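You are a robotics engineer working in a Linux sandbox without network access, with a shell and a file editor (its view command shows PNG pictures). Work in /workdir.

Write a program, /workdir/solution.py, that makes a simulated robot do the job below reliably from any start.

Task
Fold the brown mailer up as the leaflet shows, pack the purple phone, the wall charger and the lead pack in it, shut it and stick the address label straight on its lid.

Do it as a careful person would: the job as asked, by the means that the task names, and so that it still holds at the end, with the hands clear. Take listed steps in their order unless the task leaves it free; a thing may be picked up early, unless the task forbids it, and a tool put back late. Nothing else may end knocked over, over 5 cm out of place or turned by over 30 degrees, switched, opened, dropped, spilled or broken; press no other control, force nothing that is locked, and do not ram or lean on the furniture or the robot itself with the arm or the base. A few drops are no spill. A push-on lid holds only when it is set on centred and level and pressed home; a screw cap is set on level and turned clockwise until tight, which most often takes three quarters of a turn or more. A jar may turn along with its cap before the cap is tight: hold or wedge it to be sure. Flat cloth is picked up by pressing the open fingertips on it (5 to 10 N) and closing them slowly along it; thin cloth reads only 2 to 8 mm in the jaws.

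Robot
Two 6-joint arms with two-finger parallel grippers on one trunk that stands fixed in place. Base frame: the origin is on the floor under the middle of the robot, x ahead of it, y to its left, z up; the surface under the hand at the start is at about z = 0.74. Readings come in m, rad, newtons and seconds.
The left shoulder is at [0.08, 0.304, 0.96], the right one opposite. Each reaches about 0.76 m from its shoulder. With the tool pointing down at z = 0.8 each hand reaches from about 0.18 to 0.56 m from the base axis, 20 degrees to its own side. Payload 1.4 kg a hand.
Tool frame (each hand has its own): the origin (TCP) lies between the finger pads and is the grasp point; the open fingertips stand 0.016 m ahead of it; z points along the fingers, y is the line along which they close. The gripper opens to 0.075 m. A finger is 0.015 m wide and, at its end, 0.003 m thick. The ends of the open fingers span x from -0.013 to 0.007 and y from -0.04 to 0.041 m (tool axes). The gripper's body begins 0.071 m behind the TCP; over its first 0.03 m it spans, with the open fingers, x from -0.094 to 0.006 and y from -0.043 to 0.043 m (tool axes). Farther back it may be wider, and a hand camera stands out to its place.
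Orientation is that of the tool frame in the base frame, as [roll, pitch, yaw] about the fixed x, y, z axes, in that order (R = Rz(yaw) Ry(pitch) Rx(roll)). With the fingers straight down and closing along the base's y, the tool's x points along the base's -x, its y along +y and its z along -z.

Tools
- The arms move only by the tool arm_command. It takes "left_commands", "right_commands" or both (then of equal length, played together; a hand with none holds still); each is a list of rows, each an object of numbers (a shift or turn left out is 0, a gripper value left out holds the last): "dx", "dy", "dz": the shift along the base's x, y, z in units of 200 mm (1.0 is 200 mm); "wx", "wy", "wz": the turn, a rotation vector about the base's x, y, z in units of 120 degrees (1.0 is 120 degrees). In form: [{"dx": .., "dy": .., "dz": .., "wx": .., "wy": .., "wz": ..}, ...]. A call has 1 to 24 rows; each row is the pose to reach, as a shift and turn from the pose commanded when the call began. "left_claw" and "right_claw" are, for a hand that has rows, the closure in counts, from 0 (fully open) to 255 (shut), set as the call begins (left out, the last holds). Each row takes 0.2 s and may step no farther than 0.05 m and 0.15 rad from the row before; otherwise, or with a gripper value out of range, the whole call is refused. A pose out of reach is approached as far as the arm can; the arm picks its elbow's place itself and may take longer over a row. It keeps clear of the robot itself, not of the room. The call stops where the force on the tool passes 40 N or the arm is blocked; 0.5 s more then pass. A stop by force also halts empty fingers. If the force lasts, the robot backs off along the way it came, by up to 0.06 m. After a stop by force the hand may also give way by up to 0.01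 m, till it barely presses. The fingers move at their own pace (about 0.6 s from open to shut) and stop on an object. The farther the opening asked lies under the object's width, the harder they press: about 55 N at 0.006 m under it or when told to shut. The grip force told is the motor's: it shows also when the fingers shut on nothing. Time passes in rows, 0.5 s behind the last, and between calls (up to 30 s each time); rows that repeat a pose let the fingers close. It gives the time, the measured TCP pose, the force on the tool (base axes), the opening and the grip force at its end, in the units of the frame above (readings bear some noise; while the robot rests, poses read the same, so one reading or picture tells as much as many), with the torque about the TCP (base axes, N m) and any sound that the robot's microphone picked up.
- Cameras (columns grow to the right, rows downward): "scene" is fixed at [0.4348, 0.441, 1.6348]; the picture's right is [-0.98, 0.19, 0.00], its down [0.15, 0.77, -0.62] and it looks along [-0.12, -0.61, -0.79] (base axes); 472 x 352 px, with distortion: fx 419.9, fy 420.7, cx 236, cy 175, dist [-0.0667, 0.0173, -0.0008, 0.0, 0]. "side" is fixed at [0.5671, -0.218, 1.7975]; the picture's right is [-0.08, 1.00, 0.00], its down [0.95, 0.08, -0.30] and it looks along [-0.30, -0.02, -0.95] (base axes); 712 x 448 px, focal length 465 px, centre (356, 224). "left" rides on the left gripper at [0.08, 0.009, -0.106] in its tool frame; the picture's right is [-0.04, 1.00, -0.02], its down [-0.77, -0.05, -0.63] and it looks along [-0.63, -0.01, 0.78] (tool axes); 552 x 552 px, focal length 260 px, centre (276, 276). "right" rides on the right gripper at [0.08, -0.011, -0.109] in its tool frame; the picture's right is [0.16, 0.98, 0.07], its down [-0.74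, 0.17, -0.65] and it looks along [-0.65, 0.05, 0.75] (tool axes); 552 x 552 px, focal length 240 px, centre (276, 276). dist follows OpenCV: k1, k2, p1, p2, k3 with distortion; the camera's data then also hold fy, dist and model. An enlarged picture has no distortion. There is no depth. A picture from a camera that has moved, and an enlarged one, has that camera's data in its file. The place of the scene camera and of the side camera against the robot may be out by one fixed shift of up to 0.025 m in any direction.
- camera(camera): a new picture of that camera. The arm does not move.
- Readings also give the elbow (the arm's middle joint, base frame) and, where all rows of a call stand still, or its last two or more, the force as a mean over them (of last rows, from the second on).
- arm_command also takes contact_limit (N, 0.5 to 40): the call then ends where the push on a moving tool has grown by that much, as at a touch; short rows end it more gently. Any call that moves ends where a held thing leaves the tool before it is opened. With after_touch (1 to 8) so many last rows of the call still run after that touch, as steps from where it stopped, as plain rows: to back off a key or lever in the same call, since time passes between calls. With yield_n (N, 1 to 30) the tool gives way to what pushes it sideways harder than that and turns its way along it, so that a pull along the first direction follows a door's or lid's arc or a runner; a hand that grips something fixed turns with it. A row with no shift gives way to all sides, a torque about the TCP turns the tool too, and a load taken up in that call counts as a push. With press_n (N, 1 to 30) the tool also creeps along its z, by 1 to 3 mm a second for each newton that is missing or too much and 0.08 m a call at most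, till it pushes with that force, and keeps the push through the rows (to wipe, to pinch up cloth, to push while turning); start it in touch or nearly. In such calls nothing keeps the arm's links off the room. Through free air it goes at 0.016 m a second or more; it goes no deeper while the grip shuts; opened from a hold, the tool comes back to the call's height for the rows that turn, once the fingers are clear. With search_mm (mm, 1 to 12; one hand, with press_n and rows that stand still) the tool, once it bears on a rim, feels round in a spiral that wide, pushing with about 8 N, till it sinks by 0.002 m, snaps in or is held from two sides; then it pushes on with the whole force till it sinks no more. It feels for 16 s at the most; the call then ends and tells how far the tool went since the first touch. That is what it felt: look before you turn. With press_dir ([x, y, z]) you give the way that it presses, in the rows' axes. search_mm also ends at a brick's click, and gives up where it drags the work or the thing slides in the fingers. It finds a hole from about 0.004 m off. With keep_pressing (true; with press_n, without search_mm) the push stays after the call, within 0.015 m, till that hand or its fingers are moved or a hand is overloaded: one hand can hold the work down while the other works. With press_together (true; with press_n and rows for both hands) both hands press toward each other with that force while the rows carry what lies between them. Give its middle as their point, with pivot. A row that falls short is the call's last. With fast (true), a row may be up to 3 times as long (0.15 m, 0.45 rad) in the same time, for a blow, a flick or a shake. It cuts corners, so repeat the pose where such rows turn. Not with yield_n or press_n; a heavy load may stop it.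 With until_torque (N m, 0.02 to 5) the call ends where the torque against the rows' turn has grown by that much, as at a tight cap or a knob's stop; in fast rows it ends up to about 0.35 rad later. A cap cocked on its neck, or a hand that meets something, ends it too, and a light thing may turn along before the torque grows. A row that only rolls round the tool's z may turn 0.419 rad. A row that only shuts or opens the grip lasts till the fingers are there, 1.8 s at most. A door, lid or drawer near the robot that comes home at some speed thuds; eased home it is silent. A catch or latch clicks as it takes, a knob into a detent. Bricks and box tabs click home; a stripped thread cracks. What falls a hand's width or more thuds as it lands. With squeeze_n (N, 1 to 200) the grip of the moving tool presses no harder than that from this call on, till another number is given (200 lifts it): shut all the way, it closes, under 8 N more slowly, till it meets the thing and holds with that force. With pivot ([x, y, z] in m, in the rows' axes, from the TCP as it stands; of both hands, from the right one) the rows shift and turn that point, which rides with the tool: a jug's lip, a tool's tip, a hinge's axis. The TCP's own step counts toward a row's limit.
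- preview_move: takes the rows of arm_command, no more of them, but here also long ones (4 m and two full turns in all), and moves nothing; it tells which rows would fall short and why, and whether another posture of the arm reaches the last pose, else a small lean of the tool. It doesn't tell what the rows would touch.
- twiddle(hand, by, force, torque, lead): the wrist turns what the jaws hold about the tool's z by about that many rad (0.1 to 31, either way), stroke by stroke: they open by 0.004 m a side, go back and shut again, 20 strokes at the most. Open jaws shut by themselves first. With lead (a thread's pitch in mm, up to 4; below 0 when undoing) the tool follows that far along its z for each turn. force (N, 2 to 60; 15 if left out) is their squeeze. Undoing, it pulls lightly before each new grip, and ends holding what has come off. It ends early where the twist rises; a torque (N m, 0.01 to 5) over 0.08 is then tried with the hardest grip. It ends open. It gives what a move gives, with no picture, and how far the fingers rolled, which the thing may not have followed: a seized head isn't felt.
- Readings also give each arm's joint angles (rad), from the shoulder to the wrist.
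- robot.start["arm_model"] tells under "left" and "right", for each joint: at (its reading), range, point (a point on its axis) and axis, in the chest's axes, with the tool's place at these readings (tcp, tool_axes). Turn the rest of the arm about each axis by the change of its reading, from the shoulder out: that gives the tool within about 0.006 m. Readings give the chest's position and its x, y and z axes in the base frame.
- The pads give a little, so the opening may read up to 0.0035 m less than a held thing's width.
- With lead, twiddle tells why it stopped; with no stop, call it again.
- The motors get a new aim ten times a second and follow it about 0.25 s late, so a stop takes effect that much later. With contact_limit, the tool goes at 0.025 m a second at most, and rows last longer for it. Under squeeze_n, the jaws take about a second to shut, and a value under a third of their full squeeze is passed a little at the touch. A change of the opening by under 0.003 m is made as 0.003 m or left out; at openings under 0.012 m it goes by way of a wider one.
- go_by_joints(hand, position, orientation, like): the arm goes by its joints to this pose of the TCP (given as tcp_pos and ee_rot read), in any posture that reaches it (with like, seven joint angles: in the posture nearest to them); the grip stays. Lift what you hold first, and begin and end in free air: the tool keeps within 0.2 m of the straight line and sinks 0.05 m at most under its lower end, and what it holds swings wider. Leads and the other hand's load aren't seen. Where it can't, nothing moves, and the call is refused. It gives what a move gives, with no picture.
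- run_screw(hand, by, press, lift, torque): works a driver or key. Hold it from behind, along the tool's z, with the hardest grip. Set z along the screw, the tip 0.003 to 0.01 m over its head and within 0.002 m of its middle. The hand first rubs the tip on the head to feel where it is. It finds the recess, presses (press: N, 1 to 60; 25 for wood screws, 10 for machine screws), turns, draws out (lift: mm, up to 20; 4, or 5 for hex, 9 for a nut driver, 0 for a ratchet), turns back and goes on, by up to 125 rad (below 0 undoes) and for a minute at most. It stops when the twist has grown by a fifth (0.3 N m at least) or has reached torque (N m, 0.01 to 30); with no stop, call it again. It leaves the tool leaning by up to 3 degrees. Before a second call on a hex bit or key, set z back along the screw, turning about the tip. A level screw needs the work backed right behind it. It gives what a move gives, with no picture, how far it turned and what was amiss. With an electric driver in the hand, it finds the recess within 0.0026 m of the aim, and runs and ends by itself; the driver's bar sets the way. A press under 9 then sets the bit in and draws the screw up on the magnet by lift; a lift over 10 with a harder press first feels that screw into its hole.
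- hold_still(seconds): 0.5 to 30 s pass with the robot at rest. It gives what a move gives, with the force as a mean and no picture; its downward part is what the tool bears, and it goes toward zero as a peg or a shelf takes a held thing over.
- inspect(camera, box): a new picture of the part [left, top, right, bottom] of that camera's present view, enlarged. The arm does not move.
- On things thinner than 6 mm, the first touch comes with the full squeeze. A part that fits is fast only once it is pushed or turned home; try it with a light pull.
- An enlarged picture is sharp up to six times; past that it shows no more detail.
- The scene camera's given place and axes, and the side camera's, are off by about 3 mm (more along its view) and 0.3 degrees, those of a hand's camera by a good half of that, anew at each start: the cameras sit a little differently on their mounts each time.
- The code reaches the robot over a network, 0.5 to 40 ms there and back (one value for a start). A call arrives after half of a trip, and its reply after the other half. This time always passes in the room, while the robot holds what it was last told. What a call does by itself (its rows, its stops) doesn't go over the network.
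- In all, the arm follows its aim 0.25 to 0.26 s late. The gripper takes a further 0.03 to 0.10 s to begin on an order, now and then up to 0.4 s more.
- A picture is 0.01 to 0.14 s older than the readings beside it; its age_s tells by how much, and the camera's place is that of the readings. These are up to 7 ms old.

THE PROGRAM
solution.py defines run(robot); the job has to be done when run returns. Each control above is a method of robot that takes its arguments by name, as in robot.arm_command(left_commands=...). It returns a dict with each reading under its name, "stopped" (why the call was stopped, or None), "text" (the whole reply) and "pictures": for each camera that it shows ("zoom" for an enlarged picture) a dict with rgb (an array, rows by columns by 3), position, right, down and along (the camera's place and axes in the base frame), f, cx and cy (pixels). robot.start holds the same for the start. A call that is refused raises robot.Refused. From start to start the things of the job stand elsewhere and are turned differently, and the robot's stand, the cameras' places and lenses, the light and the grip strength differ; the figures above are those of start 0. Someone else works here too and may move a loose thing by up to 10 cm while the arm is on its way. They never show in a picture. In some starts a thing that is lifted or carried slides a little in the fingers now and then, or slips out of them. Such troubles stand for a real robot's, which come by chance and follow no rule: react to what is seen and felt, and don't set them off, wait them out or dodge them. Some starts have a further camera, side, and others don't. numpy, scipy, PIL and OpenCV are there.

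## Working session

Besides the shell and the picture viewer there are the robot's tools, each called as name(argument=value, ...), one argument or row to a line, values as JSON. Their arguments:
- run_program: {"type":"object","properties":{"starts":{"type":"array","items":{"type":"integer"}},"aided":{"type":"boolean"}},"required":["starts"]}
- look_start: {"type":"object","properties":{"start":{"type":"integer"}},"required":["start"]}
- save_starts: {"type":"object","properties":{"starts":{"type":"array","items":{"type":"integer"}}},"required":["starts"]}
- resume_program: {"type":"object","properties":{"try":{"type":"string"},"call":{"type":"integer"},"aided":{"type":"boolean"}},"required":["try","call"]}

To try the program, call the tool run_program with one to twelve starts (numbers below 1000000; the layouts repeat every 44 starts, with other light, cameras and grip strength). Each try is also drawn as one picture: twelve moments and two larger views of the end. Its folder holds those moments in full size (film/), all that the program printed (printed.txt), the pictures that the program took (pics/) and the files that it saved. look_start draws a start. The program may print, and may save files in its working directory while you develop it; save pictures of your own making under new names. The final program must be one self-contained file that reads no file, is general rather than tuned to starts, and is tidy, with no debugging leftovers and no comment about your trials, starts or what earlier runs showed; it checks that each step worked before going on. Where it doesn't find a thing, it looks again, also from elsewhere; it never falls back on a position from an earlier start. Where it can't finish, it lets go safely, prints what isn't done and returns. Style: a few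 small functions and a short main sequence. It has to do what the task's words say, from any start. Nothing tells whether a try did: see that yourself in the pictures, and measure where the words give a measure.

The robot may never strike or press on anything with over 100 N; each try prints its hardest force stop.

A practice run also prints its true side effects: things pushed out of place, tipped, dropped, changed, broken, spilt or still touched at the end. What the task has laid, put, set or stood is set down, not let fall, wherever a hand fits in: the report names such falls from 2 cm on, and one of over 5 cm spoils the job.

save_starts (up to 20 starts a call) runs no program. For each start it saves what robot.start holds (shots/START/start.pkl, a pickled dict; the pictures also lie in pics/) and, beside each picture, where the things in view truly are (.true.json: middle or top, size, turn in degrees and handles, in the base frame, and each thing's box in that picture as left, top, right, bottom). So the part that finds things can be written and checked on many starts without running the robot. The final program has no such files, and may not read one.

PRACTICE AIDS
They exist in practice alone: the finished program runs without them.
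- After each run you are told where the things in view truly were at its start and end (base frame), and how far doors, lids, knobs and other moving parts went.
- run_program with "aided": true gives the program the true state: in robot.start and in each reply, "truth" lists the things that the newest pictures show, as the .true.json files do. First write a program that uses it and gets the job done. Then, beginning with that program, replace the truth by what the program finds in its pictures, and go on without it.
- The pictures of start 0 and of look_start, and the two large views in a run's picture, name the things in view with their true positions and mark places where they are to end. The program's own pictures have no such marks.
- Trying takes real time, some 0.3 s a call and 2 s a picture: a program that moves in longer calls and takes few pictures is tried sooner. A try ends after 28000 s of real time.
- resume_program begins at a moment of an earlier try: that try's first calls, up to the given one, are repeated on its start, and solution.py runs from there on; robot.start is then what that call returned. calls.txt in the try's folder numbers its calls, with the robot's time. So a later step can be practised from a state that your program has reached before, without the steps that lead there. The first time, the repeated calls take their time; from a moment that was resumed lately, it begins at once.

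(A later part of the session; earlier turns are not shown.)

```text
truly, at the start (base frame, m): brown mailer middle [0.355, -0.114, 0.746], turned -104.0 degrees; purple phone middle [0.303, 0.224, 0.752], turned 108.0 degrees; brown mailer inside top [0.359, -0.115, 0.747], turned -104.0 degrees; wall charger middle [0.525, 0.205, 0.753], turned 35.0 degrees; lead pack middle [0.521, 0.119, 0.753], turned -163.0 degrees; address label middle [0.376, -0.429, 0.82], turned -112.0 degrees; brown mailer right outer wall middle [0.326, -0.233, 0.746], turned to -0.0 degrees (shut 90.0, open 0.0); brown mailer right wall top middle [0.319, -0.265, 0.746], turned to 0.0 degrees (shut 90.0, open 0.0); brown mailer right back ear middle [0.411, -0.244, 0.746], turned to 0.0 degrees (shut 90.0, open 0.0); brown mailer right front ear middle [0.246, -0.204, 0.746], turned to -0.0 degrees (shut 90.0, open 0.0); brown mailer back wall middle [0.44, -0.135, 0.746], turned to -0.0 degrees (shut 90.0, open 0.0); brown mailer right inner wall middle [0.311, -0.297, 0.746], turned to 0.0 degrees (shut 90.0, open 0.0); brown mailer front wall middle [0.271, -0.094, 0.746], turned to 0.0 degrees (shut 90.0, open 0.0); brown mailer right lid wing middle [0.499, -0.259, 0.746], turned to 0.0 degrees (shut 90.0, open 0.0); brown mailer lid middle [0.523, -0.155, 0.746], turned to -0.0 degrees (shut 90.0, open 0.0); brown mailer left outer wall middle [0.385, 0.004, 0.746], turned to -0.0 degrees (shut 90.0, open 0.0)
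truly, at the end (base frame, m): brown mailer middle [0.386, 0.007, 0.746], turned -89.0 degrees; purple phone middle [0.377, 0.007, 0.754], turned 1.0 degrees; brown mailer inside top [0.39, 0.007, 0.747], turned -89.0 degrees; wall charger middle [0.378, 0.004, 0.77], turned -89.0 degrees; lead pack middle [0.379, 0.005, 0.786], turned 90.0 degrees; address label middle [0.386, -0.023, 0.807], turned -90.0 degrees; label feeder middle [0.414, -0.445, 0.782], turned -112.0 degrees; blue lead middle [0.37, -0.596, 0.747]; blue phone plug middle [0.476, -0.564, 0.749], turned -88.0 degrees; brown mailer left wall top middle [0.385, 0.096, 0.808], turned to 87.1 degrees (shut 90.0, open 0.0); brown mailer right wall top middle [0.387, -0.082, 0.808], turned to 87.3 degrees (shut 90.0, open 0.0); brown mailer left front ear middle [0.354, 0.095, 0.775], turned to 89.5 degrees (shut 90.0, open 0.0); brown mailer right front ear middle [0.356, -0.082, 0.775], turned to 89.5 degrees (shut 90.0, open 0.0); brown mailer left outer wall middle [0.385, 0.098, 0.777], turned to 89.6 degrees (shut 90.0, open 0.0); blue usb plug middle [0.478, -0.62, 0.749], turned -88.0 degrees; brown mailer left inner wall middle [0.386, 0.093, 0.777], turned to 92.5 degrees (shut 90.0, open 0.0)
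truly, parts that move: brown mailer right outer wall turns from 90 (shut) to 0 (open) degrees: -0 at the start, -0 to 90.4 on the way, 89.6 at the end; brown mailer right wall top turns from 90 (shut) to 0 (open) degrees: 0 at the start, 0 to 104 on the way, 87.3 at the end; brown mailer right back ear turns from 90 (shut) to 0 (open) degrees: 0 at the start, -5.9 to 150.2 on the way, 89.5 at the end; brown mailer right front ear turns from 90 (shut) to 0 (open) degrees: -0 at the start, -11.7 to 151.1 on the way, 89.5 at the end; brown mailer back wall turns from 90 (shut) to 0 (open) degrees: -0 at the start, -0.7 to 148.4 on the way, 91 at the end; brown mailer right inner wall turns from 90 (shut) to 0 (open) degrees: 0 at the start, 0 to 105.5 on the way, 92.7 at the end; brown mailer front wall turns from 90 (shut) to 0 (open) degrees: 0 at the start, 0 to 146.5 on the way, 89.3 at the end; brown mailer right lid wing turns from 90 (shut) to 0 (open) degrees: 0 at the start, -0.2 to 165.8 on the way, 93 at the end
Done.

start 729: the program ran to its end; ended at 1312 s after 911 calls; force stops 2, the hardest at 41 N; side effects: none; picture: runs/136_start729/film.png
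truly, at the start (base frame, m): brown mailer middle [0.416, 0.07, 0.739], turned 99.0 degrees; purple phone middle [0.259, 0.31, 0.745], turned 102.0 degrees; brown mailer inside top [0.412, 0.069, 0.74], turned 99.0 degrees; wall charger middle [0.274, 0.222, 0.746], turned -39.0 degrees; lead pack middle [0.522, 0.292, 0.746], turned 155.0 degrees; address label middle [0.4, -0.265, 0.813], turned -104.0 degrees; blue lead middle [0.315, -0.522, 0.74]; blue phone plug middle [0.421, -0.49, 0.742], turned -88.0 degrees; label feeder middle [0.439, -0.275, 0.775], turned -104.0 degrees; brown mailer right inner wall middle [0.387, 0.256, 0.739], turned to 0.0 degrees (shut 90.0, open 0.0); brown mailer right wall top middle [0.392, 0.223, 0.739], turned to 0.0 degrees (shut 90.0, open 0.0); brown mailer right back ear middle [0.314, 0.168, 0.739], turned to 0.0 degrees (shut 90.0, open 0.0); brown mailer right outer wall middle [0.397, 0.19, 0.739], turned to -0.0 degrees (shut 90.0, open 0.0); blue usb plug middle [0.424, -0.546, 0.742], turned -88.0 degrees; brown mailer right lid wing middle [0.228, 0.147, 0.739], turned to 0.0 degrees (shut 90.0, open 0.0); black lead middle [0.317, -0.636, 0.74]
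truly, at the end (base frame, m): brown mailer middle [0.399, 0.017, 0.739], turned -91.0 degrees; purple phone middle [0.385, 0.019, 0.747], turned 0.0 degrees; brown mailer inside top [0.403, 0.017, 0.74], turned -91.0 degrees; wall charger middle [0.388, 0.01, 0.763], turned -90.0 degrees; lead pack middle [0.386, 0.024, 0.779], turned 90.0 degrees; address label middle [0.398, -0.01, 0.8], turned -89.0 degrees; blue lead middle [0.315, -0.522, 0.74]; label feeder middle [0.439, -0.275, 0.775], turned -104.0 degrees; blue phone plug middle [0.421, -0.49, 0.742], turned -88.0 degrees; blue usb plug middle [0.424, -0.546, 0.742], turned -88.0 degrees; black lead middle [0.317, -0.636, 0.74]; black banana plug middle [0.428, -0.604, 0.743], turned -88.0 degrees; brown mailer left wall top middle [0.4, 0.106, 0.801], turned to 88.2 degrees (shut 90.0, open 0.0); brown mailer left front ear middle [0.369, 0.106, 0.768], turned to 89.5 degrees (shut 90.0, open 0.0); brown mailer left outer wall middle [0.4, 0.108, 0.77], turned to 89.6 degrees (shut 90.0, open 0.0); brown mailer left inner wall middle [0.4, 0.103, 0.77], turned to 91.1 degrees (shut 90.0, open 0.0)
truly, parts that move: brown mailer right inner wall turns from 90 (shut) to 0 (open) degrees: 0 at the start, -0.1 to 103.5 on the way, 92.4 at the end; brown mailer right wall top turns from 90 (shut) to 0 (open) degrees: 0 at the start, -0.1 to 103 on the way, 87.5 at the end; brown mailer right back ear turns from 90 (shut) to 0 (open) degrees: 0 at the start, -4.9 to 150 on the way, 89.5 at the end; brown mailer right outer wall turns from 90 (shut) to 0 (open) degrees: -0 at the start, -0.5 to 90.4 on the way, 89.6 at the end; brown mailer right lid wing turns from 90 (shut) to 0 (open) degrees: 0 at the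 start, -1.2 to 166.6 on the way, 92.9 at the end; brown mailer left lid wing turns from 90 (shut) to 0 (open) degrees: 0 at the start, 0 to 166.8 on the way, 93.8 at the end; brown mailer back wall turns from 90 (shut) to 0 (open) degrees: -0 at the start, -0.8 to 147.9 on the way, 91.1 at the end; brown mailer left back ear turns from 90 (shut) to 0 (open) degrees: 0 at the start, -26.1 to 146.7 on the way, 89.5 at the end
Trouble: stopped in row 9 (left hand): the force on the tool passed its limit at 41 N (the readings are from after the stop); the commanded pose is now the measured one
Trouble: the left side wall did not click in
Done.

start 732: the program ran to its end; ended at 1050 s after 736 calls; force stops 0; side effects: none; picture: runs/136_start732/film.png
truly, at the start (base frame, m): brown mailer middle [0.398, -0.09, 0.737], turned -102.0 degrees; purple phone middle [0.427, 0.166, 0.744], turned -95.0 degrees; brown mailer inside top [0.401, -0.091, 0.738], turned -102.0 degrees; wall charger middle [0.632, -0.057, 0.746], turned -125.0 degrees; lead pack middle [0.578, 0.115, 0.744], turned 8.0 degrees; address label middle [0.556, -0.518, 0.811], turned -89.0 degrees; brown mailer right wall top middle [0.366, -0.242, 0.737], turned to -0.0 degrees (shut 90.0, open 0.0); brown mailer right outer wall middle [0.373, -0.209, 0.737], turned to -0.0 degrees (shut 90.0, open 0.0); brown mailer right front ear middle [0.291, -0.184, 0.737], turned to -0.0 degrees (shut 90.0, open 0.0); brown mailer right inner wall middle [0.36, -0.274, 0.737], turned to -0.0 degrees (shut 90.0, open 0.0); brown mailer right back ear middle [0.458, -0.218, 0.737], turned to -0.0 degrees (shut 90.0, open 0.0); brown mailer front wall middle [0.313, -0.073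, 0.737], turned to 0.0 degrees (shut 90.0, open 0.0); brown mailer back wall middle [0.483, -0.108, 0.737], turned to -0.0 degrees (shut 90.0, open 0.0); brown mailer right lid wing middle [0.547, -0.229, 0.737], turned to 0.0 degrees (shut 90.0, open 0.0); brown mailer lid middle [0.567, -0.125, 0.737], turned to -0.0 degrees (shut 90.0, open 0.0); brown mailer left front ear middle [0.337, 0.038, 0.737], turned to -0.0 degrees (shut 90.0, open 0.0)
truly, at the end (base frame, m): brown mailer middle [0.392, -0.003, 0.737], turned -86.0 degrees; purple phone middle [0.375, -0.003, 0.746], turned -178.0 degrees; brown mailer inside top [0.396, -0.003, 0.738], turned -86.0 degrees; wall charger middle [0.378, -0.014, 0.761], turned -88.0 degrees; lead pack middle [0.379, -0.003, 0.777], turned -88.0 degrees; address label middle [0.393, -0.031, 0.798], turned -86.0 degrees; blue lead middle [0.281, -0.638, 0.738]; blue phone plug middle [0.392, -0.633, 0.74], turned -102.0 degrees; brown mailer left wall top middle [0.385, 0.085, 0.799], turned to 87.4 degrees (shut 90.0, open 0.0); brown mailer right wall top middle [0.398, -0.092, 0.799], turned to 87.3 degrees (shut 90.0, open 0.0); brown mailer right front ear middle [0.367, -0.094, 0.767], turned to 89.5 degrees (shut 90.0, open 0.0); brown mailer left front ear middle [0.354, 0.083, 0.767], turned to 89.5 degrees (shut 90.0, open 0.0); brown mailer left outer wall middle [0.385, 0.088, 0.768], turned to 89.6 degrees (shut 90.0, open 0.0); blue usb plug middle [0.381, -0.687, 0.741], turned -102.0 degrees; brown mailer left inner wall middle [0.385, 0.083, 0.769], turned to 92.0 degrees (shut 90.0, open 0.0); brown mailer right outer wall middle [0.398, -0.094, 0.768], turned to 89.6 degrees (shut 90.0, open 0.0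)
truly, parts that move: brown mailer right wall top turns from 90 (shut) to 0 (open) degrees: -0 at the start, -0.1 to 103.7 on the way, 87.3 at the end; brown mailer right outer wall turns from 90 (shut) to 0 (open) degrees: -0 at the start, -0 to 90.4 on the way, 89.6 at the end; brown mailer right front ear turns from 90 (shut) to 0 (open) degrees: -0 at the start, -13.1 to 152.2 on the way, 89.5 at the end; brown mailer right inner wall turns from 90 (shut) to 0 (open) degrees: -0 at the start, -0.1 to 102.4 on the way, 92.5 at the end; brown mailer right back ear turns from 90 (shut) to 0 (open) degrees: -0 at the start, -5.1 to 151.7 on the way, 89.5 at the end; brown mailer front wall turns from 90 (shut) to 0 (open) degrees: 0 at the start, 0 to 147.2 on the way, 89.3 at the end; brown mailer back wall turns from 90 (shut) to 0 (open) degrees: -0 at the start, -1.9 to 147.9 on the way, 91.1 at the end; brown mailer right lid wing turns from 90 (shut) to 0 (open) degrees: 0 at the start, 0 to 166.8 on the way, 93.4 at the end
Done.

start 733: the program ran to its end; ended at 1118 s after 782 calls; force stops 0; side effects: none; picture: runs/136_start733/film.png
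truly, at the start (base frame, m): brown mailer middle [0.406, -0.023, 0.732], turned -71.0 degrees; purple phone middle [0.64, 0.074, 0.74], turned 92.0 degrees; brown mailer inside top [0.41, -0.022, 0.733], turned -71.0 degrees; wall charger middle [0.532, 0.124, 0.741], turned -97.0 degrees; lead pack middle [0.465, 0.206, 0.739], turned 163.0 degrees; address label middle [0.493, -0.39, 0.806], turned -111.0 degrees; brown mailer front wall middle [0.324, -0.052, 0.732], turned to 0.0 degrees (shut 90.0, open 0.0); brown mailer right front ear middle [0.363, -0.158, 0.732], turned to -0.0 degrees (shut 90.0, open 0.0); brown mailer right outer wall middle [0.446, -0.139, 0.732], turned to -0.0 degrees (shut 90.0, open 0.0); brown mailer right wall top middle [0.457, -0.17, 0.732], turned to -0.0 degrees (shut 90.0, open 0.0); brown mailer left front ear middle [0.288, 0.055, 0.732], turned to -0.0 degrees (shut 90.0, open 0.0); brown mailer right inner wall middle [0.468, -0.201, 0.732], turned to -0.0 degrees (shut 90.0, open 0.0); brown mailer left outer wall middle [0.366, 0.092, 0.732], turned to 0.0 degrees (shut 90.0, open 0.0); brown mailer back wall middle [0.488, 0.005, 0.732], turned to -0.0 degrees (shut 90.0, open 0.0); brown mailer right back ear middle [0.524, -0.102, 0.732], turned to 0.0 degrees (shut 90.0, open 0.0); brown mailer left wall top middle [0.355, 0.123, 0.732], turned to -0.0 degrees (shut 90.0, open 0.0)
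truly, at the end (base frame, m): brown mailer middle [0.403, 0.002, 0.732], turned -94.0 degrees; purple phone middle [0.388, 0.003, 0.74], turned -3.0 degrees; brown mailer inside top [0.407, 0.001, 0.733], turned -94.0 degrees; wall charger middle [0.393, -0.005, 0.756], turned -92.0 degrees; lead pack middle [0.391, 0.0, 0.772], turned -92.0 degrees; address label middle [0.4, -0.025, 0.793], turned -93.0 degrees; blue lead middle [0.257, -0.552, 0.733]; blue phone plug middle [0.368, -0.549, 0.735], turned -103.0 degrees; label feeder middle [0.531, -0.405, 0.768], turned -111.0 degrees; blue usb plug middle [0.356, -0.603, 0.735], turned -103.0 degrees; black banana plug middle [0.345, -0.66, 0.736], turned -103.0 degrees; black lead middle [0.23, -0.663, 0.733]; brown mailer left wall top middle [0.408, 0.09, 0.794], turned to 87.4 degrees (shut 90.0, open 0.0); brown mailer right wall top middle [0.397, -0.087, 0.794], turned to 87.5 degrees (shut 90.0, open 0.0); brown mailer left front ear middle [0.377, 0.092, 0.761], turned to 89.5 degrees (shut 90.0, open 0.0); brown mailer left outer wall middle [0.409, 0.092, 0.763], turned to 89.6 degrees (shut 90.0, open 0.0)
truly, parts that move: brown mailer front wall turns from 90 (shut) to 0 (open) degrees: 0 at the start, 0 to 151.4 on the way, 89.3 at the end; brown mailer right front ear turns from 90 (shut) to 0 (open) degrees: -0 at the start, -23.7 to 154.8 on the way, 89.5 at the end; brown mailer right outer wall turns from 90 (shut) to 0 (open) degrees: -0 at the start, -0 to 90.4 on the way, 89.6 at the end; brown mailer right wall top turns from 90 (shut) to 0 (open) degrees: -0 at the start, -0 to 104 on the way, 87.5 at the end; brown mailer left front ear turns from 90 (shut) to 0 (open) degrees: -0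 at the start, -23.7 to 155.1 on the way, 89.5 at the end; brown mailer right inner wall turns from 90 (shut) to 0 (open) degrees: -0 at the start, -0.1 to 106.9 on the way, 92.4 at the end; brown mailer left outer wall turns from 90 (shut) to 0 (open) degrees: 0 at the start, -1 to 90.4 on the way, 89.6 at the end; brown mailer back wall turns from 90 (shut) to 0 (open) degrees: -0 at the start, -3.6 to 147.9 on the way, 91.1 at the end
Trouble: the left side wall did not come up
Done.

start 735: the program ran to its end; ended at 1270 s after 866 calls; force stops 0; side effects: none; picture: runs/136_start735/film.png
truly, at the start (base frame, m): brown mailer middle [0.271, -0.042, 0.745], turned -93.0 degrees; purple phone middle [0.556, 0.194, 0.752], turned 32.0 degrees; brown mailer inside top [0.275, -0.042, 0.746], turned -93.0 degrees; wall charger middle [0.422, 0.211, 0.752], turned -121.0 degrees; lead pack middle [0.537, 0.104, 0.752], turned 144.0 degrees; address label middle [0.359, -0.382, 0.819], turned -125.0 degrees; brown mailer right back ear middle [0.351, -0.159, 0.745], turned to 0.0 degrees (shut 90.0, open 0.0); brown mailer right outer wall middle [0.265, -0.164, 0.745], turned to -0.0 degrees (shut 90.0, open 0.0); brown mailer back wall middle [0.358, -0.046, 0.745], turned to -0.0 degrees (shut 90.0, open 0.0); brown mailer right wall top middle [0.263, -0.197, 0.745], turned to 0.0 degrees (shut 90.0, open 0.0); brown mailer right inner wall middle [0.262, -0.23, 0.745], turned to 0.0 degrees (shut 90.0, open 0.0); brown mailer left inner wall middle [0.281, 0.146, 0.745], turned to 0.0 degrees (shut 90.0, open 0.0); brown mailer right lid wing middle [0.44, -0.157, 0.745], turned to 0.0 degrees (shut 90.0, open 0.0); brown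 mailer right front ear middle [0.18, -0.151, 0.745], turned to -0.0 degrees (shut 90.0, open 0.0); brown mailer left wall top middle [0.279, 0.113, 0.745], turned to 0.0 degrees (shut 90.0, open 0.0); brown mailer lid middle [0.444, -0.051, 0.745], turned to -0.0 degrees (shut 90.0, open 0.0)
truly, at the end (base frame, m): brown mailer middle [0.42, 0.02, 0.745], turned -86.0 degrees; purple phone middle [0.408, 0.016, 0.754], turned -176.0 degrees; brown mailer inside top [0.424, 0.02, 0.746], turned -86.0 degrees; wall charger middle [0.423, 0.024, 0.769], turned 94.0 degrees; lead pack middle [0.375, 0.013, 0.77], turned -86.0 degrees; address label middle [0.423, -0.012, 0.807], turned -85.0 degrees; label feeder middle [0.393, -0.406, 0.782], turned -125.0 degrees; blue phone plug middle [0.33, -0.535, 0.748], turned -96.0 degrees; blue lead middle [0.22, -0.551, 0.746]; blue usb plug middle [0.324, -0.591, 0.749], turned -96.0 degrees; black banana plug middle [0.32, -0.649, 0.75], turned -96.0 degrees; brown mailer left wall top middle [0.413, 0.108, 0.808], turned to 84.1 degrees (shut 90.0, open 0.0); brown mailer left front ear middle [0.382, 0.106, 0.775], turned to 89.5 degrees (shut 90.0, open 0.0); black lead middle [0.206, -0.664, 0.746]; brown mailer left outer wall middle [0.413, 0.111, 0.776], turned to 89.6 degrees (shut 90.0, open 0.0); brown mailer left inner wall middle [0.414, 0.106, 0.777], turned to 95.2 degrees (shut 90.0, open 0.0)
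truly, parts that move: brown mailer right back ear turns from 90 (shut) to 0 (open) degrees: 0 at the start, -3.8 to 151.1 on the way, 89.5 at the end; brown mailer right outer wall turns from 90 (shut) to 0 (open) degrees: -0 at the start, -0 to 90.4 on the way, 89.6 at the end; brown mailer back wall turns from 90 (shut) to 0 (open) degrees: -0 at the start, -1.8 to 147.2 on the way, 91.2 at the end; brown mailer right wall top turns from 90 (shut) to 0 (open) degrees: 0 at the start, -0.1 to 104 on the way, 88.8 at the end; brown mailer right inner wall turns from 90 (shut) to 0 (open) degrees: 0 at the start, 0 to 105.6 on the way, 90.5 at the end; brown mailer left inner wall turns from 90 (shut) to 0 (open) degrees: 0 at the start, -0.1 to 97.2 on the way, 95.2 at the end; brown mailer right lid wing turns from 90 (shut) to 0 (open) degrees: 0 at the start, -1.2 to 162.2 on the way, 90.2 at the end; brown mailer right front ear turns from 90 (shut) to 0 (open) degrees: -0 at the start, -12.5 to 150.9 on the way, 89.5 at the end
Done.

start 740: the program ran to its end; ended at 589 s after 318 calls; force stops 0; side effects: none; picture: runs/136_start740/film.png
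truly, at the start (base frame, m): brown mailer middle [0.339, 0.063, 0.738], turned -93.0 degrees; purple phone middle [0.337, 0.286, 0.746], turned 51.0 degrees; brown mailer inside top [0.343, 0.063, 0.739], turned -93.0 degrees; wall charger middle [0.552, 0.179, 0.747], turned -111.0 degrees; lead pack middle [0.536, 0.271, 0.745], turned -167.0 degrees; address label middle [0.505, -0.342, 0.812], turned -60.0 degrees; brown mailer right wall top middle [0.333, -0.092, 0.738], turned to -0.0 degrees (shut 90.0, open 0.0); brown mailer right outer wall middle [0.334, -0.059, 0.738], turned to -0.0 degrees (shut 90.0, open 0.0); brown mailer left inner wall middle [0.348, 0.251, 0.738], turned to -0.0 degrees (shut 90.0, open 0.0); brown mailer right inner wall middle [0.331, -0.125, 0.738], turned to -0.0 degrees (shut 90.0, open 0.0); brown mailer left wall top middle [0.346, 0.218, 0.738], turned to -0.0 degrees (shut 90.0, open 0.0); brown mailer right front ear middle [0.249, -0.046, 0.738], turned to -0.0 degrees (shut 90.0, open 0.0); brown mailer left outer wall middle [0.345, 0.185, 0.738], turned to 0.0 degrees (shut 90.0, open 0.0); brown mailer left back ear middle [0.43, 0.172, 0.738], turned to 0.0 degrees (shut 90.0, open 0.0); brown mailer right back ear middle [0.42, -0.054, 0.738], turned to -0.0 degrees (shut 90.0, open 0.0); brown mailer left front ear middle [0.259, 0.18, 0.738], turned to -0.0 degrees (shut 90.0, open 0.0)
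truly, at the end (base frame, m): brown mailer middle [0.339, 0.063, 0.738], turned -93.0 degrees; purple phone middle [0.337, 0.286, 0.746], turned 51.0 degrees; brown mailer inside top [0.343, 0.063, 0.739], turned -93.0 degrees; wall charger middle [0.552, 0.179, 0.747], turned -111.0 degrees; lead pack middle [0.536, 0.271, 0.745], turned -167.0 degrees; address label middle [0.505, -0.342, 0.812], turned -60.0 degrees; brown mailer left inner wall middle [0.348, 0.251, 0.738], turned to -0.0 degrees (shut 90.0, open 0.0); brown mailer left wall top middle [0.346, 0.218, 0.738], turned to -0.0 degrees (shut 90.0, open 0.0); brown mailer left front ear middle [0.259, 0.18, 0.738], turned to -0.0 degrees (shut 90.0, open 0.0); brown mailer left outer wall middle [0.345, 0.185, 0.738], turned to 0.0 degrees (shut 90.0, open 0.0); brown mailer right inner wall middle [0.331, -0.125, 0.738], turned to -0.0 degrees (shut 90.0, open 0.0); brown mailer left back ear middle [0.43, 0.172, 0.738], turned to 0.0 degrees (shut 90.0, open 0.0); brown mailer right wall top middle [0.333, -0.092, 0.738], turned to -0.0 degrees (shut 90.0, open 0.0); brown mailer front wall middle [0.253, 0.067, 0.738], turned to 0.0 degrees (shut 90.0, open 0.0); brown mailer right outer wall middle [0.334, -0.059, 0.738], turned to -0.0 degrees (shut 90.0, open 0.0); brown mailer right front ear middle [0.249, -0.046, 0.738], turned to -0.0 degrees (shut 90.0, open 0.0)
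truly, parts that move: brown mailer right wall top turns from 90 (shut) to 0 (open) degrees: -0 at the start, -0 to -0 on the way, -0 at the end; brown mailer right outer wall turns from 90 (shut) to 0 (open) degrees: -0 at the start, -0 to -0 on the way, -0 at the end; brown mailer left inner wall turns from 90 (shut) to 0 (open) degrees: -0 at the start, -0 to -0 on the way, -0 at the end; brown mailer right inner wall turns from 90 (shut) to 0 (open) degrees: -0 at the start, -0 to -0 on the way, -0 at the end; brown mailer left wall top turns from 90 (shut) to 0 (open) degrees: -0 at the start, -0 to -0 on the way, -0 at the end; brown mailer right front ear turns from 90 (shut) to 0 (open) degrees: -0 at the start, -0 to -0 on the way, -0 at the end; brown mailer left outer wall turns from 90 (shut) to 0 (open) degrees: 0 at the start, 0 to 0 on the way, 0 at the end; brown mailer left back ear turns from 90 (shut) to 0 (open) degrees: 0 at the start, 0 to 0 on the way, 0 at the end
Trouble: the arms could not be calibrated
Trouble: the arms could not be calibrated
Trouble: the arms could not be calibrated
Trouble: the arms could not be calibrated
Trouble: the arms could not be calibrated
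Trouble: the arms could not be calibrated
Not done: finding the things, folding the mailer, packing it, shutting it, sticking the label on

start 741: the program ran to its end; ended at 1071 s after 747 calls; force stops 0; side effects: none; picture: runs/136_start741/film.png
truly, at the start (base frame, m): brown mailer middle [0.421, 0.079, 0.75], turned -91.0 degrees; purple phone middle [0.384, 0.261, 0.758], turned 135.0 degrees; brown mailer inside top [0.425, 0.079, 0.751], turned -91.0 degrees; wall charger middle [0.563, 0.22, 0.758], turned 109.0 degrees; lead pack middle [0.622, 0.122, 0.759], turned -2.0 degrees; address label middle [0.566, -0.338, 0.824], turned -122.0 degrees; brown mailer right front ear middle [0.334, -0.033, 0.75], turned to -0.0 degrees (shut 90.0, open 0.0); brown mailer left front ear middle [0.337, 0.194, 0.75], turned to -0.0 degrees (shut 90.0, open 0.0); brown mailer left wall top middle [0.423, 0.235, 0.75], turned to 0.0 degrees (shut 90.0, open 0.0); brown mailer right wall top middle [0.419, -0.076, 0.75], turned to -0.0 degrees (shut 90.0, open 0.0); brown mailer right outer wall middle [0.419, -0.043, 0.75], turned to -0.0 degrees (shut 90.0, open 0.0); brown mailer left outer wall middle [0.422, 0.201, 0.75], turned to -0.0 degrees (shut 90.0, open 0.0); brown mailer left inner wall middle [0.423, 0.267, 0.75], turned to 0.0 degrees (shut 90.0, open 0.0); brown mailer right inner wall middle [0.418, -0.109, 0.75], turned to -0.0 degrees (shut 90.0, open 0.0); brown mailer front wall middle [0.334, 0.08, 0.75], turned to 0.0 degrees (shut 90.0, open 0.0); brown mailer left back ear middle [0.508, 0.191, 0.75], turned to 0.0 degrees (shut 90.0, open 0.0)
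truly, at the end (base frame, m): brown mailer middle [0.4, 0.001, 0.75], turned -90.0 degrees; purple phone middle [0.387, 0.001, 0.758], turned 178.0 degrees; brown mailer inside top [0.404, 0.001, 0.751], turned -90.0 degrees; wall charger middle [0.391, 0.002, 0.774], turned -94.0 degrees; lead pack middle [0.392, 0.01, 0.79], turned -94.0 degrees; address label middle [0.402, -0.029, 0.811], turned -91.0 degrees; blue lead middle [0.335, -0.52, 0.751]; blue phone plug middle [0.446, -0.507, 0.753], turned -98.0 degrees; blue usb plug middle [0.439, -0.563, 0.753], turned -98.0 degrees; black lead middle [0.318, -0.633, 0.751]; black banana plug middle [0.433, -0.62, 0.754], turned -98.0 degrees; label feeder middle [0.601, -0.359, 0.786], turned -122.0 degrees; brown mailer right wall top middle [0.4, -0.088, 0.812], turned to 87.4 degrees (shut 90.0, open 0.0); brown mailer left wall top middle [0.401, 0.09, 0.812], turned to 86.2 degrees (shut 90.0, open 0.0); brown mailer right front ear middle [0.368, -0.087, 0.78], turned to 89.5 degrees (shut 90.0, open 0.0); brown mailer left front ear middle [0.369, 0.09, 0.78], turned to 89.5 degrees (shut 90.0, open 0.0)
truly, parts that move: brown mailer right front ear turns from 90 (shut) to 0 (open) degrees: -0 at the start, -11.3 to 153.6 on the way, 89.5 at the end; brown mailer left front ear turns from 90 (shut) to 0 (open) degrees: -0 at the start, -11.3 to 152 on the way, 89.5 at the end; brown mailer left wall top turns from 90 (shut) to 0 (open) degrees: 0 at the start, 0 to 103.1 on the way, 86.2 at the end; brown mailer right wall top turns from 90 (shut) to 0 (open) degrees: -0 at the start, -0 to 104.1 on the way, 87.4 at the end; brown mailer right outer wall turns from 90 (shut) to 0 (open) degrees: -0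 at the start, -0 to 90.4 on the way, 89.6 at the end; brown mailer left outer wall turns from 90 (shut) to 0 (open) degrees: -0 at the start, -1.3 to 90.4 on the way, 89.6 at the end; brown mailer left inner wall turns from 90 (shut) to 0 (open) degrees: 0 at the start, 0 to 98.3 on the way, 93.2 at the end; brown mailer right inner wall turns from 90 (shut) to 0 (open) degrees: -0 at the start, -0 to 106.6 on the way, 92.5 at the end
Done.

start 745: the program ran to its end; ended at 1076 s after 759 calls; force stops 0; side effects: none; picture: runs/136_start745/film.png
truly, at the start (base frame, m): brown mailer middle [0.417, 0.046, 0.746], turned -68.0 degrees; purple phone middle [0.286, 0.292, 0.752], turned 144.0 degrees; brown mailer inside top [0.421, 0.047, 0.747], turned -68.0 degrees; wall charger middle [0.644, 0.286, 0.753], turned 113.0 degrees; lead pack middle [0.476, 0.309, 0.753], turned 103.0 degrees; address label middle [0.557, -0.226, 0.82], turned -75.0 degrees; brown mailer left inner wall middle [0.347, 0.22, 0.746], turned to 0.0 degrees (shut 90.0, open 0.0); brown mailer right front ear middle [0.38, -0.091, 0.746], turned to -0.0 degrees (shut 90.0, open 0.0); brown mailer left wall top middle [0.36, 0.19, 0.746], turned to 0.0 degrees (shut 90.0, open 0.0); brown mailer front wall middle [0.337, 0.013, 0.746], turned to 0.0 degrees (shut 90.0, open 0.0); brown mailer left outer wall middle [0.372, 0.159, 0.746], turned to -0.0 degrees (shut 90.0, open 0.0); brown mailer left back ear middle [0.454, 0.183, 0.746], turned to 0.0 degrees (shut 90.0, open 0.0); brown mailer right outer wall middle [0.463, -0.067, 0.746], turned to -0.0 degrees (shut 90.0, open 0.0); brown mailer right wall top middle [0.475, -0.098, 0.746], turned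 to 0.0 degrees (shut 90.0, open 0.0); brown mailer left front ear middle [0.296, 0.119, 0.746], turned to -0.0 degrees (shut 90.0, open 0.0); brown mailer right inner wall middle [0.488, -0.129, 0.746], turned to 0.0 degrees (shut 90.0, open 0.0)
truly, at the end (base frame, m): brown mailer middle [0.387, -0.001, 0.746], turned -91.0 degrees; purple phone middle [0.371, 0.009, 0.754], turned 175.0 degrees; brown mailer inside top [0.391, -0.001, 0.747], turned -91.0 degrees; wall charger middle [0.373, 0.015, 0.77], turned 85.0 degrees; lead pack middle [0.372, 0.007, 0.786], turned 85.0 degrees; address label middle [0.389, -0.03, 0.807], turned -90.0 degrees; blue lead middle [0.46, -0.417, 0.747]; black lead middle [0.483, -0.529, 0.747]; blue phone plug middle [0.559, -0.367, 0.749], turned -78.0 degrees; brown mailer right wall top middle [0.386, -0.089, 0.808], turned to 88.4 degrees (shut 90.0, open 0.0); blue usb plug middle [0.572, -0.422, 0.749], turned -78.0 degrees; brown mailer left wall top middle [0.389, 0.088, 0.808], turned to 88.4 degrees (shut 90.0, open 0.0); brown mailer right front ear middle [0.354, -0.089, 0.775], turned to 89.5 degrees (shut 90.0, open 0.0); black banana plug middle [0.586, -0.478, 0.75], turned -78.0 degrees; brown mailer right outer wall middle [0.386, -0.092, 0.777], turned to 89.6 degrees (shut 90.0, open 0.0); brown mailer left front ear middle [0.357, 0.088, 0.775], turned to 89.5 degrees (shut 90.0, open 0.0)
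truly, parts that move: brown mailer left inner wall turns from 90 (shut) to 0 (open) degrees: 0 at the start, -0.1 to 103.6 on the way, 90.9 at the end; brown mailer right front ear turns from 90 (shut) to 0 (open) degrees: -0 at the start, -12.6 to 153.1 on the way, 89.5 at the end; brown mailer left wall top turns from 90 (shut) to 0 (open) degrees: 0 at the start, 0 to 103.3 on the way, 88.4 at the end; brown mailer front wall turns from 90 (shut) to 0 (open) degrees: 0 at the start, 0 to 147 on the way, 89.3 at the end; brown mailer left outer wall turns from 90 (shut) to 0 (open) degrees: -0 at the start, -1 to 90.4 on the way, 89.6 at the end; brown mailer left back ear turns from 90 (shut) to 0 (open) degrees: 0 at the start, -26.7 to 146.2 on the way, 89.5 at the end; brown mailer right outer wall turns from 90 (shut) to 0 (open) degrees: -0 at the start, -0 to 90.4 on the way, 89.6 at the end; brown mailer right wall top turns from 90 (shut) to 0 (open) degrees: 0 at the start, 0 to 104 on the way, 88.4 at the end
Done.

start 746: the program ran to its end; ended at 1124 s after 784 calls; force stops 1, the hardest at 42 N; side effects: none; picture: runs/136_start746/film.png
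truly, at the start (base frame, m): brown mailer middle [0.379, 0.008, 0.739], turned -62.0 degrees; purple phone middle [0.366, 0.273, 0.746], turned 111.0 degrees; brown mailer inside top [0.383, 0.01, 0.74], turned -62.0 degrees; wall charger middle [0.463, 0.242, 0.746], turned -93.0 degrees; lead pack middle [0.609, 0.137, 0.748], turned -30.0 degrees; address label middle [0.364, -0.298, 0.813], turned -116.0 degrees; brown mailer left back ear middle [0.401, 0.148, 0.739], turned to 0.0 degrees (shut 90.0, open 0.0); brown mailer left wall top middle [0.306, 0.145, 0.739], turned to 0.0 degrees (shut 90.0, open 0.0); brown mailer left inner wall middle [0.29, 0.174, 0.739], turned to 0.0 degrees (shut 90.0, open 0.0); brown mailer left outer wall middle [0.322, 0.116, 0.739], turned to -0.0 degrees (shut 90.0, open 0.0); brown mailer left lid wing middle [0.483, 0.183, 0.739], turned to 0.0 degrees (shut 90.0, open 0.0); brown mailer front wall middle [0.303, -0.033, 0.739], turned to 0.0 degrees (shut 90.0, open 0.0); brown mailer left front ear middle [0.25, 0.068, 0.739], turned to -0.0 degrees (shut 90.0, open 0.0); brown mailer back wall middle [0.456, 0.049, 0.739], turned to -0.0 degrees (shut 90.0, open 0.0); brown mailer right front ear middle [0.357, -0.132, 0.739], turned to -0.0 degrees (shut 90.0, open 0.0); brown mailer lid middle [0.532, 0.09, 0.739], turned to -0.0 degrees (shut 90.0, open 0.0)
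truly, at the end (base frame, m): brown mailer middle [0.392, 0.013, 0.739], turned -88.0 degrees; purple phone middle [0.376, 0.016, 0.748], turned 4.0 degrees; brown mailer inside top [0.396, 0.013, 0.74], turned -88.0 degrees; wall charger middle [0.378, 0.009, 0.763], turned -86.0 degrees; lead pack middle [0.377, 0.016, 0.779], turned 94.0 degrees; address label middle [0.391, -0.014, 0.8], turned -88.0 degrees; label feeder middle [0.401, -0.316, 0.776], turned -116.0 degrees; blue phone plug middle [0.305, -0.516, 0.742], turned -105.0 degrees; blue lead middle [0.193, -0.516, 0.74]; blue usb plug middle [0.291, -0.57, 0.743], turned -105.0 degrees; black banana plug middle [0.278, -0.627, 0.744], turned -105.0 degrees; black lead middle [0.163, -0.626, 0.74]; brown mailer left wall top middle [0.388, 0.102, 0.801], turned to 88.4 degrees (shut 90.0, open 0.0); black banana plug middle [0.264, -0.681, 0.744], turned -105.0 degrees; brown mailer left front ear middle [0.356, 0.1, 0.769], turned to 89.5 degrees (shut 90.0, open 0.0); brown mailer left outer wall middle [0.388, 0.104, 0.77], turned to 89.6 degrees (shut 90.0, open 0.0)
truly, parts that move: brown mailer left back ear turns from 90 (shut) to 0 (open) degrees: 0 at the start, -26.5 to 146.8 on the way, 89.5 at the end; brown mailer left wall top turns from 90 (shut) to 0 (open) degrees: 0 at the start, -0.1 to 103.6 on the way, 88.4 at the end; brown mailer left inner wall turns from 90 (shut) to 0 (open) degrees: 0 at the start, 0 to 109.9 on the way, 90.9 at the end; brown mailer left outer wall turns from 90 (shut) to 0 (open) degrees: -0 at the start, -0.3 to 90.4 on the way, 89.6 at the end; brown mailer left lid wing turns from 90 (shut) to 0 (open) degrees: 0 at the start, -31.6 to 166.6 on the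 way, 93.6 at the end; brown mailer front wall turns from 90 (shut) to 0 (open) degrees: 0 at the start, 0 to 148.6 on the way, 89.2 at the end; brown mailer left front ear turns from 90 (shut) to 0 (open) degrees: -0 at the start, -16.9 to 152.6 on the way, 89.5 at the end; brown mailer back wall turns from 90 (shut) to 0 (open) degrees: -0 at the start, -1.5 to 148.1 on the way, 91.1 at the end
Done.
```

```bash
cd /workdir && ls && ./show calibrate_on_blank sighting_poses && ls runs 2>/dev/null | tail -5
```

```text
build
cal0.pkl
dev
do
last
looks.pkl
old
pics
pics.sh
py
runs
shots
show
solution.py
src
start0
steps
sum
def calibrate_on_blank(bench):
    """Looks at the flat blank from many sides to learn where the hands and cameras truly are."""
    cameras, blank, sightings = bench.cameras, locate_blank(bench), []
    before = {name: sight_blank(cameras, name, blank) for name in cameras.fixed}
    views = bench.overview(afar=True)
    bench.fixtures = cKDTree(np.vstack([bench.fixtures.data, find_leaflet(views, find_mat(views, bench.table)[1])]))
    for arm in bench.arms:
        target = (blank @ BLANK_MIDDLE)[:3, 3]
        for pose in sighting_poses(bench, arm, cameras.seats[arm.name], target, bench.obstacles()):
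            with suppress(Trouble):
                bench.go(arm, pose, 4)
            eye = sight_blank(cameras, arm.name, blank)
            if eye is not None:
                sightings.append((arm, arm.links, eye))
        bench.stand_by(arm)
    blank, misfits = calibrate(cameras, sightings, blank) if sightings else (blank, [])
    good = [arm for (arm, _, _), misfit in zip(sightings, misfits) if misfit < 3]
    require(min(map(good.count, bench.arms)) > 5, "the arms could not be calibrated")
    cameras.trusted = list(cameras.carriers)
    for name in cameras.fixed:
        eye = sight_blank(cameras, name, blank)
        if eye is not None:
            require(before[name] is None or apart(inv(before[name]), inv(eye)) < 12, "the mailer has been moved")
            cameras.fixes[name] = inv(cameras.seats[name]) @ blank @ eye
            cameras.trusted.append(name)
    bench.box, bench.table = Mailer(blank), blank[2, 3]

def sighting_poses(rig, arm, seat, target, obstacles, count=9):
    """Poses, as unlike each other as may be, from which the hand's camera sees a target past the fingers."""
    random, clearance, options = np.random.default_rng(0), rig.room(arm, 0, obstacles), []
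    for camera, lean, toward, away in random.uniform((0, 0, 0, 290), (360, 55, 360, 380), (2500, 4)):
        pose = hand(target, camera, lean, toward) @ shift(*-apply(seat, away * unit((0, -0.3, 1))))
        q, spare = arm.solve(pose)
        if spare > 25 and (pose @ seat)[2, 3] - target[2] > 0.72 * away and clearance(q) > 45:
            options.append((pose, q))
    chosen = options[:1]
    while options and len(chosen) < count:
        chosen.append(max(options, key=lambda option: min(norm(option[1] - q) for _, q in chosen)))
    return [pose for pose, q in sorted(chosen, key=lambda option: option[1][5])]

136_start735
136_start740
136_start741
136_start745
136_start746
```

```bash
cd /workdir && cat do; cat build; wc -l src/*; grep -n "^def \|^class " dev/sol.py | awk -F'[ (:]' '{printf "%s ", $3}'
```

```text
#!/bin/bash
# usage: ./do "step;step args" [quiet]   builds and makes solution.py a runner of these steps
/workdir/build
cat > /workdir/solution.py <<F
import sys;sys.path.insert(0,'/workdir/dev')
import harness
def run(robot):
    harness.G.cheat=$([ -z "$2" ] && echo False || echo True)
    harness.G.peek="$3".split()
    harness.steps(robot,"""$1""")
F
#!/bin/bash
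LC_ALL=C; cat /workdir/src/[0-9]*.py > /workdir/dev/sol.py
   110 src/1_geometry.py
   329 src/2_arms.py
   139 src/3_cameras.py
   221 src/4_mailer.py
   159 src/5_survey.py
   200 src/6_bench.py
   138 src/7_poses.py
   105 src/8_planning.py
   293 src/90_things.py
   322 src/91_walls.py
   234 src/92_lid.py
    59 src/93_main.py
  2309 total
Trouble require sin cos unit dot rot rotvec frame shift turn nudge offset apart between apply yaw grid sample Arm hand down off_body curve way_out Rig chroma_of View told_pose Cameras part lineage fold Panel Mailer block distance surroundings cells_about from_above match find_blank find_mat find_leaflet find_item label_shape find_feeder find_label fit_blank sighting_poses calibrate Bench locate_blank sight_blank calibrate_on_blank map_room spot_item find_items mirror pinch back above turned_like edge_grip edge_push front_twist front_hold tipped ear_hold ear_sweep roller flap_entry under_flap wall_press lid_push wing_hold wing_fork tuck_hold tuck_hook tuck_fork backstop dab grasp in_box label_hold shape stages margins choose_spot plan_spots work_area azimuth room_at grasps has_stayed bring_over carry rake footprints free_places vacant middle_places seats rides in_the_way nearest_first relocate park pack fingertip slide_route slide_along clear_route bring_blank lift_front_edge stand_front_wall crease_front_wall raise_front_wall take_card steer retrieve hold lift_back_wall take_back_ear raise_back_wall fold_ear lean_lid_back lift_side_flap catch_side_wall raise_side_wall hold_back_wall_upright roll_in rock_again click_in fold_left_side fold_right_side place_at both close_gently twist_wings squeeze_wing fold_wings fold_tuck push_lid_back reopen_lid tuck_in press_lid spot_label take_label label_slip lay_label stick_label put_back let_go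 take_stock achieve run 
```

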